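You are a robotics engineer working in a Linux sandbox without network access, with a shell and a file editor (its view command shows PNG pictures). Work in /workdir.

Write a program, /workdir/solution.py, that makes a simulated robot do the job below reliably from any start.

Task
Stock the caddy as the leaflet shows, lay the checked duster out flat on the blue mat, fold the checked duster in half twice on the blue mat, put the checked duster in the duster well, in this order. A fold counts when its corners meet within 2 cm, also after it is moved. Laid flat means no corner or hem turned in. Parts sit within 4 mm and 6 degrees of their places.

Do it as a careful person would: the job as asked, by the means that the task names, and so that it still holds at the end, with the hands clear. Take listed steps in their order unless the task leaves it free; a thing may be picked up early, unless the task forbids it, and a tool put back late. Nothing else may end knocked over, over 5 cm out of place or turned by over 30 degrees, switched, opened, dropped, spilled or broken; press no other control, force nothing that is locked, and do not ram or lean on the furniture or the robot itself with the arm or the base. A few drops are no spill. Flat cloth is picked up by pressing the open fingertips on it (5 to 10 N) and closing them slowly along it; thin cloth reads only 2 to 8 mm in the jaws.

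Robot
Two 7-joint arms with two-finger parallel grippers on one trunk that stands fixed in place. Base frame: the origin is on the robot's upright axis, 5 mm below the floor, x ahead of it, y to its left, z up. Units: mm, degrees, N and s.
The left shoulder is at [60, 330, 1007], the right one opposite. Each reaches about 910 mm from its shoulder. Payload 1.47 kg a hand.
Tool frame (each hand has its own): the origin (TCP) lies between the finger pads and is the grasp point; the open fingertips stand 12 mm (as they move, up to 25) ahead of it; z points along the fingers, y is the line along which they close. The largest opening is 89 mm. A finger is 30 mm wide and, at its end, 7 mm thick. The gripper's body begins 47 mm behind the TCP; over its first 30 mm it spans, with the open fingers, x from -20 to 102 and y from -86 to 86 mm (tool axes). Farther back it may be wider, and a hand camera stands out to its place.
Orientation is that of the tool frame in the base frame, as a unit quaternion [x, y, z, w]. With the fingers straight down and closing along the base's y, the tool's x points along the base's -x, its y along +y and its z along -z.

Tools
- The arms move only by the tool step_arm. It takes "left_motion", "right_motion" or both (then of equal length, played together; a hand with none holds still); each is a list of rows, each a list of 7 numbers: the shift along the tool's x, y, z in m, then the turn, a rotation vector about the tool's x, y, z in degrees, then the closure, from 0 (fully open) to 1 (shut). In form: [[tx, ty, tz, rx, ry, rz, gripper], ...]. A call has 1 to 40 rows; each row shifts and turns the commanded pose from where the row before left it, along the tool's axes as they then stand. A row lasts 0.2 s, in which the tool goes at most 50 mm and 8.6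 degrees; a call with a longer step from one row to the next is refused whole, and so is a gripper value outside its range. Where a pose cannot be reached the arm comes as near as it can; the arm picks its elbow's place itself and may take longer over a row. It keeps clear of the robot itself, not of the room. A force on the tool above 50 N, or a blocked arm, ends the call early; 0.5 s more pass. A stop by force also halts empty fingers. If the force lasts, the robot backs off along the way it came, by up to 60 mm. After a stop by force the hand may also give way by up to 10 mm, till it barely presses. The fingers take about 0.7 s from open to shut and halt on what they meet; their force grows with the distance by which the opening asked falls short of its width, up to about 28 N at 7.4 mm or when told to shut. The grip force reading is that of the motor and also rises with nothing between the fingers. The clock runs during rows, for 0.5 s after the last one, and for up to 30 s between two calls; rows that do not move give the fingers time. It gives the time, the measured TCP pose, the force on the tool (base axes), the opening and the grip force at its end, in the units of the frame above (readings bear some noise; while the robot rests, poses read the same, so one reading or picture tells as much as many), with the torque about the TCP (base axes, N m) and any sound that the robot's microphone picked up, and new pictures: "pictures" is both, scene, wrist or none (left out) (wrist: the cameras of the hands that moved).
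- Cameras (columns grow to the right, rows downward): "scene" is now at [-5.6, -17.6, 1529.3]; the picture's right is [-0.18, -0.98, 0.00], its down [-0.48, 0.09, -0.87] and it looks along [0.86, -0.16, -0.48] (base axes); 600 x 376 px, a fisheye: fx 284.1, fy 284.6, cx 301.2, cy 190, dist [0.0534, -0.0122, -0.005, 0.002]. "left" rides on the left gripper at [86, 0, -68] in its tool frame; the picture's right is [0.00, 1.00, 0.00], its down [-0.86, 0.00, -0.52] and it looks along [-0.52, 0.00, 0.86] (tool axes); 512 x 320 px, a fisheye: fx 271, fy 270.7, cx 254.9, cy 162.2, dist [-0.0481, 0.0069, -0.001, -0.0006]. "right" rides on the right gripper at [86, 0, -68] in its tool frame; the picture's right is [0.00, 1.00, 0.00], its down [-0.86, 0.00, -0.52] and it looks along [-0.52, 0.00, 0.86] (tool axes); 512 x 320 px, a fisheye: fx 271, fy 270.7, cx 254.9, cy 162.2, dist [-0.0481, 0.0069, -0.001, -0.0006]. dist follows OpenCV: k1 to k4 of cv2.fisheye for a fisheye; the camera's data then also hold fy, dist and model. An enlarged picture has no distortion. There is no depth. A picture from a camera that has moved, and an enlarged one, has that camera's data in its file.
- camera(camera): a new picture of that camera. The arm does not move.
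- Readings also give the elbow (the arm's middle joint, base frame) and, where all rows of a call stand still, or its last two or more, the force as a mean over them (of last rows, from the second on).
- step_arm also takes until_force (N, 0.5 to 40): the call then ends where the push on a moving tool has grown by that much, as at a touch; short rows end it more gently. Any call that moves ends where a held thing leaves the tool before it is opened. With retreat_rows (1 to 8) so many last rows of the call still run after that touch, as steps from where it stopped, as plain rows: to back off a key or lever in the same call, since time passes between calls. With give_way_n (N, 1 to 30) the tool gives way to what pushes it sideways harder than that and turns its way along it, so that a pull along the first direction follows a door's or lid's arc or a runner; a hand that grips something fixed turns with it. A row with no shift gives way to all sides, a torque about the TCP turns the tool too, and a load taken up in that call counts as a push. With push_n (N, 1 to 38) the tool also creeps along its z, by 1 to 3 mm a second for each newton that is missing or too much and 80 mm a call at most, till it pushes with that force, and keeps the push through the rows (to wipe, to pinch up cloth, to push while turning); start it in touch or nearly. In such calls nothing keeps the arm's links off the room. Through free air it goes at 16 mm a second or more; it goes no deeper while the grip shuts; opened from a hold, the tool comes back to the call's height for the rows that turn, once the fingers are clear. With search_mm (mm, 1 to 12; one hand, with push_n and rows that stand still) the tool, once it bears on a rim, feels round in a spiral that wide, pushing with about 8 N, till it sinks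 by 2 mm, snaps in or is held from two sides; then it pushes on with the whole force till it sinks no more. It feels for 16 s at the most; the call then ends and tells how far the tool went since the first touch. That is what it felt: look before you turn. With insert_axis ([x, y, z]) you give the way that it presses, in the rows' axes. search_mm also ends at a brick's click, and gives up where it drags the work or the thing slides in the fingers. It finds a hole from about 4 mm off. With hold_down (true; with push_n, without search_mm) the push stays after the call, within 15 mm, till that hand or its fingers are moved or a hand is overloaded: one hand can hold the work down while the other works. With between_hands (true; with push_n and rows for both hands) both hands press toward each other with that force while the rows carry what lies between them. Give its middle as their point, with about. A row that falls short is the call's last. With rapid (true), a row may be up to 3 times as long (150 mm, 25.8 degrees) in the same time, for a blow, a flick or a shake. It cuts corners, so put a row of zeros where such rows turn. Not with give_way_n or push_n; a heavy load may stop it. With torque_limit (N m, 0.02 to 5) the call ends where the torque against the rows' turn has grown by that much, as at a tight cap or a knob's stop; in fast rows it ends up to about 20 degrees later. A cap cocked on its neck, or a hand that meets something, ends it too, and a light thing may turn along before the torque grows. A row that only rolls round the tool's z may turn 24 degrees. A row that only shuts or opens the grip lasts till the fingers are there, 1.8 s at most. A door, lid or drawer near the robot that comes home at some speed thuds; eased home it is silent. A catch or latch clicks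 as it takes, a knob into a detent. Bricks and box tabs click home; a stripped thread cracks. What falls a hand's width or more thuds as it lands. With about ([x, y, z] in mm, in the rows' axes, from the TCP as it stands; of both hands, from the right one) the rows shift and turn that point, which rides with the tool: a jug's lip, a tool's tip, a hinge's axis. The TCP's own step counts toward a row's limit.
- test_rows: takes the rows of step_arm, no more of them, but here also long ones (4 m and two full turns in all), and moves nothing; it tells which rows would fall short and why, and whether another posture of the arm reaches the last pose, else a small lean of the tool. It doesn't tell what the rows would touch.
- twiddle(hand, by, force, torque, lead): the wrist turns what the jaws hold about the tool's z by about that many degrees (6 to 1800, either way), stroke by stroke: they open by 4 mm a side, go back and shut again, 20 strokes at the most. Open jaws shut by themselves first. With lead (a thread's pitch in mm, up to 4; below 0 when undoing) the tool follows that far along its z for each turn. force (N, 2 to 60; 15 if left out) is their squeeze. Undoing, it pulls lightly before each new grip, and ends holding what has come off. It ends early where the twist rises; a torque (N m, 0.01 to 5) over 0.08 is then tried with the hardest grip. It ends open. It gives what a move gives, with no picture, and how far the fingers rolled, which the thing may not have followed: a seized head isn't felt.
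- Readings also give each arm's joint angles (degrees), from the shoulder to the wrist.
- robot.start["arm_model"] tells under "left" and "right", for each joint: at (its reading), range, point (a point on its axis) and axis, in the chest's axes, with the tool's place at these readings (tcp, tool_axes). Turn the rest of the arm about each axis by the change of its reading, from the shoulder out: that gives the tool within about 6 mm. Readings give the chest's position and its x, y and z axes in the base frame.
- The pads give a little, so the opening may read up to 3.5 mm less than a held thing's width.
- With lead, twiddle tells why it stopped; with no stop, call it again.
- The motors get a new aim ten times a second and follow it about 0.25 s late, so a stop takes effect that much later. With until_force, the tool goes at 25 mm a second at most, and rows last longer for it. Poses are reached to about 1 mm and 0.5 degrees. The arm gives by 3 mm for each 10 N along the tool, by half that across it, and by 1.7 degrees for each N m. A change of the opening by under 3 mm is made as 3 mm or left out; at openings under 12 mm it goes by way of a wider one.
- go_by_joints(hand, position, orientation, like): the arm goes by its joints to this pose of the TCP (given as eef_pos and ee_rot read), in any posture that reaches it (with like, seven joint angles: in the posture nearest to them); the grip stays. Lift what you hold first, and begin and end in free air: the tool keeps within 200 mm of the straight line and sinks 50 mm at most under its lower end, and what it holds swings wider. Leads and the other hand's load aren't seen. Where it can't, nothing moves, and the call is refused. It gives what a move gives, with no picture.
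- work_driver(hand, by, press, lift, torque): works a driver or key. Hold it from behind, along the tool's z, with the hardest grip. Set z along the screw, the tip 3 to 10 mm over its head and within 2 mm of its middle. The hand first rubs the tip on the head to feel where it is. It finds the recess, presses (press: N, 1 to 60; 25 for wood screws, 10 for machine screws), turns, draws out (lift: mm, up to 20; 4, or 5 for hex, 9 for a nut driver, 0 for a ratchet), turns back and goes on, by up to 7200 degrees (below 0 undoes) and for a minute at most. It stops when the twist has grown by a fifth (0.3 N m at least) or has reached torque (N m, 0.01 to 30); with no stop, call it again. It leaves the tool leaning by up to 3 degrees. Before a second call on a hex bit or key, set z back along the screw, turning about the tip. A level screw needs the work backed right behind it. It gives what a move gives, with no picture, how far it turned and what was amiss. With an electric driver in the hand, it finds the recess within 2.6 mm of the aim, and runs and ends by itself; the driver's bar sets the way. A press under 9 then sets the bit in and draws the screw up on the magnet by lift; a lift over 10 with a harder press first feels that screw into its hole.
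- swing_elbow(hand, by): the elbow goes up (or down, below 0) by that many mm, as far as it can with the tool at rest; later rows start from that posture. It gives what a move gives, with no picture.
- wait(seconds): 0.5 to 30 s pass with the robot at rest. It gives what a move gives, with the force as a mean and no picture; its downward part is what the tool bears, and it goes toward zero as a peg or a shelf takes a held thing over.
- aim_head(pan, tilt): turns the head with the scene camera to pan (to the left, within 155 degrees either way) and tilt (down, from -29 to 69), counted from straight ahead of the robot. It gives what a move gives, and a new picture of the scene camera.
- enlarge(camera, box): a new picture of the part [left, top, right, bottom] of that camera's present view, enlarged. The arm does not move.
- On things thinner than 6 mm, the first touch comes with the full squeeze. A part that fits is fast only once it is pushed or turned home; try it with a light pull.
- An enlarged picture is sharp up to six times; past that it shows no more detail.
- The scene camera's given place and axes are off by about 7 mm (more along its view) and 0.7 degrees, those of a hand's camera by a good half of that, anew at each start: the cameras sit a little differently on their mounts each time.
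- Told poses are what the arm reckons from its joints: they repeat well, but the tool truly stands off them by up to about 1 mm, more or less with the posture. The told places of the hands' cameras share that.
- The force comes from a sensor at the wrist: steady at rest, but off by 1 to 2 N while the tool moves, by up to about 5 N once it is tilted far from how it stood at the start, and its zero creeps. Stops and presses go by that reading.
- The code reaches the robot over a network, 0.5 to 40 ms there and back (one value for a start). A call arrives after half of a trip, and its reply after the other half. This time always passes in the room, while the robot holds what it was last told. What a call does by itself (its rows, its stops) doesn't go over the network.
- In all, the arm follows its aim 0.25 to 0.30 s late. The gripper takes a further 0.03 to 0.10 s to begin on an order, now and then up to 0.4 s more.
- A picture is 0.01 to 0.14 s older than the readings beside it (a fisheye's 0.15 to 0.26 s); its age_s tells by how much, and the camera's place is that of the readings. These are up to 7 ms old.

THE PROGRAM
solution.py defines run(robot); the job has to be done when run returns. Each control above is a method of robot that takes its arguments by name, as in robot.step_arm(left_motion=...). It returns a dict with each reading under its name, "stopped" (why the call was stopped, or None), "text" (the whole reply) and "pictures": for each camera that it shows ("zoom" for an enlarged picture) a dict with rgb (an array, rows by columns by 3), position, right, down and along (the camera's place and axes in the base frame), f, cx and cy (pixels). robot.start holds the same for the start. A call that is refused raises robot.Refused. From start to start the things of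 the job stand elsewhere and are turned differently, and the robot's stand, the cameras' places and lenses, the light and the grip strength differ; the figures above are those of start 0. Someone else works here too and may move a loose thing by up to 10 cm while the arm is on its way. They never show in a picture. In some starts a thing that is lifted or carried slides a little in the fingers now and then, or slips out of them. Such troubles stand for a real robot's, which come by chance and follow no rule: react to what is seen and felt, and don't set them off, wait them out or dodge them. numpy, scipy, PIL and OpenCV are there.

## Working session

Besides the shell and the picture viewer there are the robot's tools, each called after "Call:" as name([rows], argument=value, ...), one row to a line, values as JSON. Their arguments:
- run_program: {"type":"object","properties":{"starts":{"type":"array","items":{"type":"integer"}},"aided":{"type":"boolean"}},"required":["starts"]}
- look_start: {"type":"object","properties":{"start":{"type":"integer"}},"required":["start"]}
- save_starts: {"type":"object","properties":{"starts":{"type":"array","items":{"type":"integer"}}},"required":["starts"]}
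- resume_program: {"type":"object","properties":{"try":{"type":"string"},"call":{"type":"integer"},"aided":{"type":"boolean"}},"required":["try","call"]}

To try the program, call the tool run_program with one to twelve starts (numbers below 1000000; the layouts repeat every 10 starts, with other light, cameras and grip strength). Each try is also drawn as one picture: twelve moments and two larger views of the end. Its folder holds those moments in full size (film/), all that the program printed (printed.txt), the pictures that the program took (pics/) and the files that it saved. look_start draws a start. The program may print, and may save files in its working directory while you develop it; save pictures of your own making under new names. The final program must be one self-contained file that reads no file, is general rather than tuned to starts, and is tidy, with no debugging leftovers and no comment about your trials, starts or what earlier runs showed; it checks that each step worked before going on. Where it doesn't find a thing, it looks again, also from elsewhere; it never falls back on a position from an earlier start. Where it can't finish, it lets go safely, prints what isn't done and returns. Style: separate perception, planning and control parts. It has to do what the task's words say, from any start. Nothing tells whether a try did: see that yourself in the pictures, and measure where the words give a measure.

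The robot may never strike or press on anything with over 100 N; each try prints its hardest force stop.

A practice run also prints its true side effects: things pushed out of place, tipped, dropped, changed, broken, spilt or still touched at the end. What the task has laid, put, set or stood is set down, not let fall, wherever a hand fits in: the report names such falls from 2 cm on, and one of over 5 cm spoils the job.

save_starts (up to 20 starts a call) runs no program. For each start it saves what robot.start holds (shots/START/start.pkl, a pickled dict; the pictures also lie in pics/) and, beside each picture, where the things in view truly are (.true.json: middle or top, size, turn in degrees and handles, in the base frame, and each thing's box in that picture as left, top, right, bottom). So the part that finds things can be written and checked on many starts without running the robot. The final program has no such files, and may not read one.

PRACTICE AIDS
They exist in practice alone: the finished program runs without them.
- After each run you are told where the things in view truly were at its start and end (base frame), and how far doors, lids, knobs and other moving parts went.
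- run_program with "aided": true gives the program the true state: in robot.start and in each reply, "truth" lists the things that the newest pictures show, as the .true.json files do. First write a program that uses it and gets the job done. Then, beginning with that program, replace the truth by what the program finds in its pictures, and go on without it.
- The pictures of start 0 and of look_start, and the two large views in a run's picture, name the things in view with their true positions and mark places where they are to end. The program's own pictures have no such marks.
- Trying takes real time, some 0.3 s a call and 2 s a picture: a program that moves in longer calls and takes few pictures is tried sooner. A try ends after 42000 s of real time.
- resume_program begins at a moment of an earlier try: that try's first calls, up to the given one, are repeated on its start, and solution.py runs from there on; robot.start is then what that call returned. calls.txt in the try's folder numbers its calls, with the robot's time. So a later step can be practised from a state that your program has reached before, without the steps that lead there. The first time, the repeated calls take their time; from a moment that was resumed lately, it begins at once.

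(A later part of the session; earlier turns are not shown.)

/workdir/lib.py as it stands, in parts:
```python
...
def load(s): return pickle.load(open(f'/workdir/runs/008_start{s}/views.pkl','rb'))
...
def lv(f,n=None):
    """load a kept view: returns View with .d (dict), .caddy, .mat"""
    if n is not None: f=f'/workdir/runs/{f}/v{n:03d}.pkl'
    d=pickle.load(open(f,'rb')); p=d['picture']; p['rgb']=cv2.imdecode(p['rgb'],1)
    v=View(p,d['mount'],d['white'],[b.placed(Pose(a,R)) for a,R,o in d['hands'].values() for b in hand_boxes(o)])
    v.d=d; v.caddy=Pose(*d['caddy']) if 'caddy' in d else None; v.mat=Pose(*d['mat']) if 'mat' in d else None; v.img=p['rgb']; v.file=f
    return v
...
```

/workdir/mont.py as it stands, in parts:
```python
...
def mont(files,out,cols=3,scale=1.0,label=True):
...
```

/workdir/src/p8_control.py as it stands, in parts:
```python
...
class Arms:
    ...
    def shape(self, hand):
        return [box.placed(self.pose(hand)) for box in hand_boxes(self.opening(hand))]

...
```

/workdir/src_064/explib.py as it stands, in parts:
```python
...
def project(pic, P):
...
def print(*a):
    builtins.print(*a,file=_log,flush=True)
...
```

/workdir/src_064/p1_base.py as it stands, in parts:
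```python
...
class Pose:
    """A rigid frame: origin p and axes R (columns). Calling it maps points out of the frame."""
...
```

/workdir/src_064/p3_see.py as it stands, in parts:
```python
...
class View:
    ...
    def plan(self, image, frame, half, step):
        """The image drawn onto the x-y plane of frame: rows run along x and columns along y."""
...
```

View /workdir/tmp/a.png

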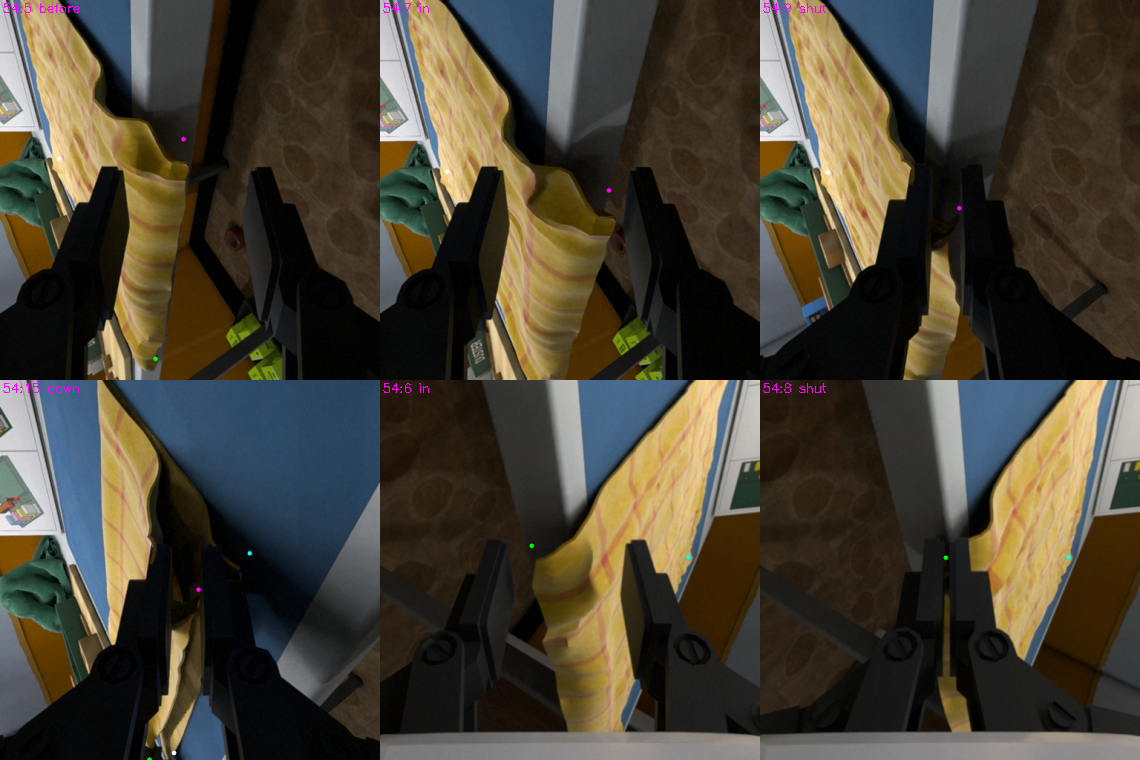

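```bash
cd /workdir && cat > tmp/ov.py <<'E'
import sys; sys.path.insert(0,'/workdir')
from lib import *
ims=[]
for r,n in (("084_start54",5),("084_start54",4),("083_start54",15)):
    v=lv(r,n); im=np.clip(v.img*2.2,0,255).astype(np.uint8); s=560/im.shape[0]; im=cv2.resize(im,(560,560))
    for (x,z),c in (((-207,-2),(0,255,0)),((-207,-27),(255,0,0)),((-207,-32),(255,255,0)),((-190,0),(255,0,255))):
        for y in range(-240,400,12):
            u=v.project(v.mat([x,y,z]))*s
            if np.abs(u).max()<1000: cv2.circle(im,(int(u[0]),int(u[1])),1,c,-1)
    ims.append(im)
mont(ims,'/workdir/tmp/a.png',3)
E
python3 tmp/ov.py; sed -n 1,200p src/p1_base.py
```

```text
"""Stock a blackboard caddy, then spread, fold and stow the checked duster.

Lengths are in mm and angles in degrees, in the robot's base frame unless said otherwise.
The file has five parts: models of the things, perception, planning, control and the job.
"""
import contextlib
import functools
import itertools
from dataclasses import dataclass, replace

import cv2
import numpy as np
from scipy import ndimage
from scipy.spatial.transform import Rotation

# ======================================================================================
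# Geometry and models of the things
# ======================================================================================

UP = np.array([0.0, 0.0, 1.0])
HANDS = ("left", "right")


class Trouble(Exception):
    """A step did not work out as planned."""


def vec(*values):
    return np.array(values, float)


def norm(v):
    return np.linalg.norm(v, axis=-1)


def unit(v):
    v = np.asarray(v, float)
    return v / np.maximum(norm(v), 1e-9)[..., None]


def wrap(angle, period=360.0):
    return (angle + period / 2) % period - period / 2


def heading(v):
    return float(np.degrees(np.arctan2(v[1], v[0])))


def toward(angle):
    """The level unit vector with this heading."""
    return vec(np.cos(np.radians(angle)), np.sin(np.radians(angle)), 0)


def at_height(point, z):
    return vec(point[0], point[1], z)


def turn(rotvec):
    return cv2.Rodrigues(np.radians(np.asarray(rotvec, float)))[0]


def turn_z(angle):
    return turn([0, 0, angle])


def angle_between(a, b):
    """The angle between two rotation matrices."""
    return float(np.degrees(np.arccos(np.clip((np.trace(a.T @ b) - 1) / 2, -1, 1))))


class Pose:
    """A rigid frame: origin p and axes R (columns). Calling it maps points out of the frame."""

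    def __init__(self, p=(0, 0, 0), R=None):
        self.p = np.array(p, float)
        self.R = np.eye(3) if R is None else np.array(R, float)

    def __call__(self, points):
        return np.asarray(points, float) @ self.R.T + self.p

    def __mul__(self, other):
        return Pose(self(other.p), self.R @ other.R)

    def local(self, points):
        return (np.asarray(points, float) - self.p) @ self.R

    def inverse(self):
        return Pose(-self.p @ self.R, self.R.T)

    def shifted(self, shift):
        return Pose(self.p + shift, self.R)

    def nudged(self, change):
        """This frame after a shift and a turn (six numbers) along its own axes."""
        return self * Pose(change[:3], turn(change[3:]))

    def slid(self, change):
        """This frame after a shift along the base's axes and a turn about the vertical."""
        return Pose(self.p + change[:3], turn_z(change[3]) @ self.R)

    @property
    def yaw(self):
        return heading(self.R[:, 0])


@dataclass
class Box:
    pose: Pose
    size: np.ndarray
    kind: str = ""

    @staticmethod
    def spanning(xs, ys, zs, kind=""):
        span = np.array([xs, ys, zs], float)
        return Box(Pose(span.mean(1)), np.ptp(span, axis=1), kind)

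    def placed(self, frame):
        return Box(frame * self.pose, self.size, self.kind)

    def corners(self):
        return self.pose(np.array(list(itertools.product((-0.5, 0.5), repeat=3))) * self.size)

    def distance(self, points):
        """Signed distance of points from the surface, negative inside."""
        out = np.abs(self.pose.local(points)) - self.size / 2
        return norm(np.maximum(out, 0)) + np.minimum(out.max(-1), 0)

    def hit(self, origin, rays):
        """How far each ray runs before it enters the box; infinite where it misses."""
        start, way = self.pose.local(origin), rays @ self.pose.R
        way = np.where(np.abs(way) < 1e-9, 1e-9, way)
        a, b = (-self.size / 2 - start) / way, (self.size / 2 - start) / way
        enter, leave = np.minimum(a, b).max(-1), np.maximum(a, b).min(-1)
        return np.where((enter < leave) & (enter > 0), enter, np.inf)

    def edge_points(self, spacing):
        """Points along the twelve edges, and the edges' directions there."""
        points, directions = [], []
        for axis in range(3):
            count = max(1, int(self.size[axis] / spacing))
            for signs in itertools.product((-0.5, 0.5), repeat=2):
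                row = np.tile(np.insert(signs, axis, 0.0), (count, 1))
                row[:, axis] = (np.arange(count) + 1) / (count + 1) - 0.5
                points.append(row * self.size)
                directions.append(np.tile(self.pose.R[:, axis], (count, 1)))
        return self.pose(np.vstack(points)), np.vstack(directions)

    def face_points(self, spacing):
        """Points spread over the six faces, and the outward directions there."""
        points, normals = [], []
        for axis, side in itertools.product(range(3), (-1, 1)):
            spans = [np.linspace(-s / 2, s / 2, 2 * max(int(s / spacing), 1) + 1)[1::2] for s in self.size]
            spans[axis] = [side * self.size[axis] / 2]
            points.append(np.array(list(itertools.product(*spans))))
            normals.append(np.tile(side * self.pose.R[:, axis], (len(points[-1]), 1)))
        return self.pose(np.vstack(points)), np.vstack(normals)


@dataclass
class Rim:
    """A level rectangle that shows as an edge: its inside (sign 1) or outside (-1) has the mark."""
    centre: tuple
    size: tuple
    mark: str
    sign: int = 1
    leeway: float = 0.03
    sides: tuple = ((0, -1), (1, -1), (1, 1), (0, 1))

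    def points(self):
        """Points along the sides, and the outward directions there."""
        points, outward = [], []
        for axis, side in self.sides:
            length = self.size[1 - axis]
            row = np.zeros((int(1.5 * np.sqrt(length)), 3))
            row[:, axis] = side * self.size[axis] / 2
            row[:, 1 - axis] = np.linspace(-1, 1, len(row)) * (length / 2 - 5)
            points.append(row + self.centre)
            outward.append(np.tile(side * np.eye(3)[axis], (len(row), 1)))
        return np.vstack(points), np.vstack(outward)


@dataclass
class Model:
    """A thing that lies level: its boxes, how much each of their colours tells, and its rims."""
    boxes: list
    weights: dict
    rims: list


def walls(centre, inner, thickness, height, kind):
    """The four walls round a rectangular pocket."""
    (x, y), a, b, t = centre, inner[0] / 2, inner[1] / 2, thickness
    return ([Box.spanning((x + s * a, x + s * (a + t)), (y - b - t, y + b + t), (0, height), kind) for s in (-1, 1)]
            + [Box.spanning((x - a, x + a), (y + s * b, y + s * (b + t)), (0, height), kind) for s in (-1, 1)])
```

View /workdir/tmp/a.png

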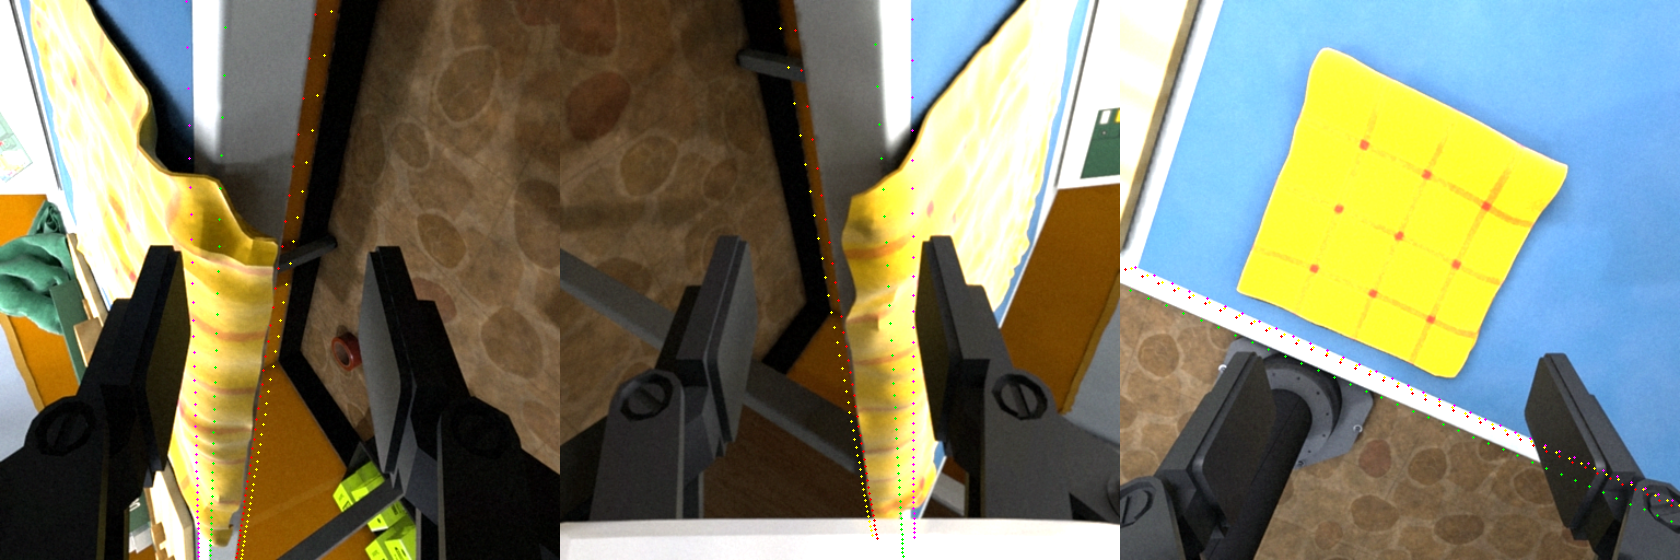

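```bash
cd /workdir && sed -n 1,95p src/p3_see.py; cat > tmp/te.py <<'E'
import sys; sys.path.insert(0,'/workdir')
from lib import *
for d in sorted(glob.glob('runs/054_*'))+sorted(glob.glob('runs/040_*')):
    for f in sorted(glob.glob(d+'/v*.pkl'))[25:]:
        if pickle.load(open(f,'rb'))['tag']=='s': break
    v=lv(f); fr=v.mat*Pose([-215,0,-2])
    g=v.plan(v.rgb.min(-1),fr,np.array([25,230.]),1.0); out=[]
    for part in np.array_split(g,3,1):
        p=np.median(part,1); p=p/p[42:47].mean(); i=np.flatnonzero(p[:45]<0.7)[-1]; out.append(round(float(i+(0.7-p[i])/(p[i+1]-p[i])-240),1))
    print(d[-2:], v.mat.p.round(), round(v.mat.yaw,1), out, (p[20:48:3]*100).round())
E
python3 tmp/te.py
```

```text
# ======================================================================================
# Perception: pictures, edges and model fitting
# ======================================================================================

def told_pose(picture):
    axes = np.array([picture["right"], picture["down"], picture["along"]], float).T
    return Pose(picture["position"], Rotation.from_matrix(axes).as_matrix())


def fisheye_pixel(lens, local):
    """Where a point in the camera's frame shows in its whole (fisheye) picture."""
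    off_axis = np.arctan2(norm(local[:2]), local[2])
    radius = lens["f"] * off_axis * np.polyval([*lens.get("dist", [])[::-1], 1], off_axis ** 2)
    return vec(lens["cx"], lens["cy"]) + radius * unit(local[:2])


class View:
    """An enlarged (pinhole) picture with its camera's pose, corrected for the mounting error."""

    def __init__(self, picture, mount=np.zeros(6), white=np.ones(3), screens=()):
        self.raw = picture["rgb"].astype(np.float32)
        self.told = told_pose(picture)
        self.f, self.centre = picture["f"], vec(picture["cx"], picture["cy"])
        self.screens = list(screens)
        self.correct(mount)
        self.balance(white)

    def correct(self, mount):
        self.pose = self.told.nudged(mount)

    def balance(self, white):
        self.rgb = self.raw / np.asarray(white, np.float32)
        hsv = cv2.cvtColor(cv2.GaussianBlur(self.rgb, (0, 0), 0.8), cv2.COLOR_RGB2HSV)
        self.hue, self.saturation, self.value = cv2.split(hsv)
        self.likenesses = {}

    def project(self, points):
        local = self.pose.local(points)
        return self.centre + self.f * local[..., :2] / np.maximum(local[..., 2:], 1.0)

    def rays(self, pixels):
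        flat = (np.asarray(pixels, float) - self.centre) / self.f
        return unit(np.concatenate([flat, np.ones_like(flat[..., :1])], -1) @ self.pose.R.T)

    def on_level(self, pixels, z):
        """Where the rays through these pixels meet the level z."""
        rays = self.rays(pixels)
        return self.pose.p + rays * ((z - self.pose.p[2]) / np.minimum(rays[..., 2:], -1e-3))

    def within(self, pixels, margin=3):
        limit = vec(*self.raw.shape[1::-1]) - 1 - margin
        return np.all((pixels > margin) & (pixels < limit), -1)

    def scale_at(self, points):
        """Pixels per mm."""
        return self.f / np.maximum(self.pose.local(points)[..., 2], 1.0)

    def sees(self, points, boxes=()):
        """Which points lie in the picture, hidden neither by the boxes nor by the hands."""
        offset = points - self.pose.p
        rays, reach = unit(offset), norm(offset)
        seen = self.within(self.project(points))
        for box in [*boxes, *self.screens]:
            seen &= box.hit(self.pose.p, rays) > reach - 0.5
        return seen

    def plan(self, image, frame, half, step):
        """The image drawn onto the x-y plane of frame: rows run along x and columns along y."""
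        shape = (2 * np.asarray(half) / step).astype(int) + 1
        basis = np.column_stack([frame.R[:, 1] * step, frame.R[:, 0] * step,
                                 frame([-half[0], -half[1], 0]) - self.pose.p])
        lens = np.array([[self.f, 0, self.centre[0]], [0, self.f, self.centre[1]], [0, 0, 1]])
        return cv2.warpPerspective(np.asarray(image, np.float32), lens @ self.pose.R.T @ basis,
                                   (int(shape[1]), int(shape[0])), flags=cv2.INTER_LINEAR | cv2.WARP_INVERSE_MAP)

    def likeness(self, colour):
        """How well each pixel matches a named colour, from 0 to 1."""
        if colour not in self.likenesses:
            hue, spread, low, high = COLOURS[colour]
            fit = np.minimum.reduce([(spread - np.abs(wrap(self.hue - hue))) / 6, (self.saturation - low) / 0.06,
                                     (high - self.saturation) / 0.06, (self.value - 8) / 6])
            self.likenesses[colour] = np.clip(0.5 + fit, 0, 1).astype(np.float32)
        return self.likenesses[colour]


def sample(image, pixels):
    """Interpolated values of an image at pixel positions of any shape."""
    pixels = np.asarray(pixels, np.float32)
    flat = pixels.reshape(-1, 2)
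    padded = np.zeros((len(flat) // 1024 + 1, 1024, 2), np.float32)
    padded.reshape(-1, 2)[:len(flat)] = flat
    values = cv2.remap(image, padded, None, cv2.INTER_LINEAR, borderMode=cv2.BORDER_REPLICATE)
    return values.reshape(-1, *image.shape[2:])[:len(flat)].reshape(pixels.shape[:-1] + image.shape[2:])

60 [ 724. -259.  745.] 1.7 [-204.5, -203.4, -202.7] [ 37.  42.  41.  42.  42.  44.  80. 100. 100. 100.]
61 [ 673. -255.  732.] -5.2 [-203.9, -203.2, -203.3] [ 29.  44.  46.  45.  45.  48.  88. 100. 100. 100.]
62 [ 699. -234.  746.] 1.2 [-203.3, -203.8, -204.8] [ 45.  45.  46.  47.  47.  67.  99. 100. 100. 100.]
63 [ 691. -229.  745.] 1.7 [-203.7, -203.7, -204.1] [ 41.  46.  47.  49.  49.  58.  94. 100. 100. 100.]
64 [ 705. -170.  747.] 0.2 [-203.6, -203.7, -204.0] [ 51.  50.  50.  49.  50.  57.  95. 101. 100. 100.]
65 [ 699. -124.  741.] 4.7 [-204.5, -203.7, -203.5] [ 26.  51.  51.  51.  52.  53.  90. 100. 100. 101.]
66 [ 711. -302.  732.] 2.0 [-204.6, -203.9, -203.3] [ 32.  45.  44.  45.  45.  49.  87. 100. 100. 100.]
67 [ 720. -102.  732.] 4.4 [-203.5, -203.6, -203.7] [ 42.  44.  44.  44.  44.  50.  93. 100. 100. 100.]
68 [ 684. -297.  744.] -0.3 [-203.4, -203.0, -202.5] [ 18.  37.  38.  37.  38.  38.  80. 100. 100. 100.]
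69 [714. -64. 736.] 4.7 [-204.1, -203.4, -202.5] [ 25.  49.  49.  49.  49.  48.  77. 100. 100. 101.]
50 [ 723. -257.  745.] 1.1 [-203.5, -203.7, -204.1] [ 46.  46.  45.  45.  46.  57.  96. 100. 100. 100.]
51 [ 673. -255.  729.] -5.2 [-204.9, -204.0, -204.0] [ 38.  49.  50.  50.  50.  57.  94. 100. 100. 100.]
52 [ 699. -234.  744.] 1.9 [-203.1, -202.5, -202.3] [ 19.  45.  46.  46.  47.  46.  75. 101. 100. 100.]
53 [ 691. -229.  743.] 1.7 [-202.6, -203.1, -203.8] [ 34.  43.  45.  45.  45.  53.  93. 100. 100. 100.]
54 [ 704. -168.  750.] 0.2 [-203.7, -203.9, -204.1] [ 48.  48.  47.  48.  48.  58.  95.  99. 100. 100.]
55 [ 698. -125.  739.] 4.4 [-204.1, -203.7, -204.2] [ 44.  49.  49.  49.  49.  58.  95. 100. 100. 100.]
56 [ 711. -302.  732.] 1.8 [-203.9, -203.8, -203.6] [ 37.  43.  43.  43.  44.  49.  92. 100. 100. 100.]
57 [ 718. -101.  733.] 4.7 [-203.7, -202.6, -202.0] [ 18.  47.  46.  46.  46.  46.  70.  99. 100. 100.]
58 [ 684. -297.  743.] -0.4 [-203.6, -203.4, -203.3] [ 34.  43.  43.  42.  43.  49.  88. 100. 100. 100.]
59 [714. -63. 735.] 4.0 [-202.9, -203.5, -204.4] [ 49.  48.  49.  49.  49.  62.  97. 100. 100. 100.]
```

```bash
cd /workdir && ls src exp && wc -l src/*
```

```text
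exp:
cl.py
cl2.py
cl3.py
cq.py
e1.py
e2.py
e3.py
e4.py
e5.py
e6.py
e7.py
e8.py
e9.py
f1.py
f2.py
f3.py
fz.py
fz1.py
g1.py
g2.py
g3.py
g4.py
g5.py
gs.py
i1.py
i2.py
k1.py
mini.py
r1.py
r2.py
r3.py
r4.py
r5.py
r6.py
r7.py
r8.py
r9.py
rf.py
rl.py
s1.py
s2.py
sq.py
tz.py
z.py
z_face.py

src:
dev.py
explib.py
p1_base.py
p2_models.py
p3_see.py
p4_parts.py
p5_cloth.py
p6_plan.py
p75_clothplan.py
p7_partplan.py
p8_control.py
p90_site.py
p92_stock.py
p94_duster.py
    84 src/dev.py
    85 src/explib.py
   195 src/p1_base.py
   194 src/p2_models.py
   262 src/p3_see.py
   261 src/p4_parts.py
   181 src/p5_cloth.py
   143 src/p6_plan.py
   200 src/p75_clothplan.py
   142 src/p7_partplan.py
   180 src/p8_control.py
    77 src/p90_site.py
   196 src/p92_stock.py
   350 src/p94_duster.py
  2550 total
```

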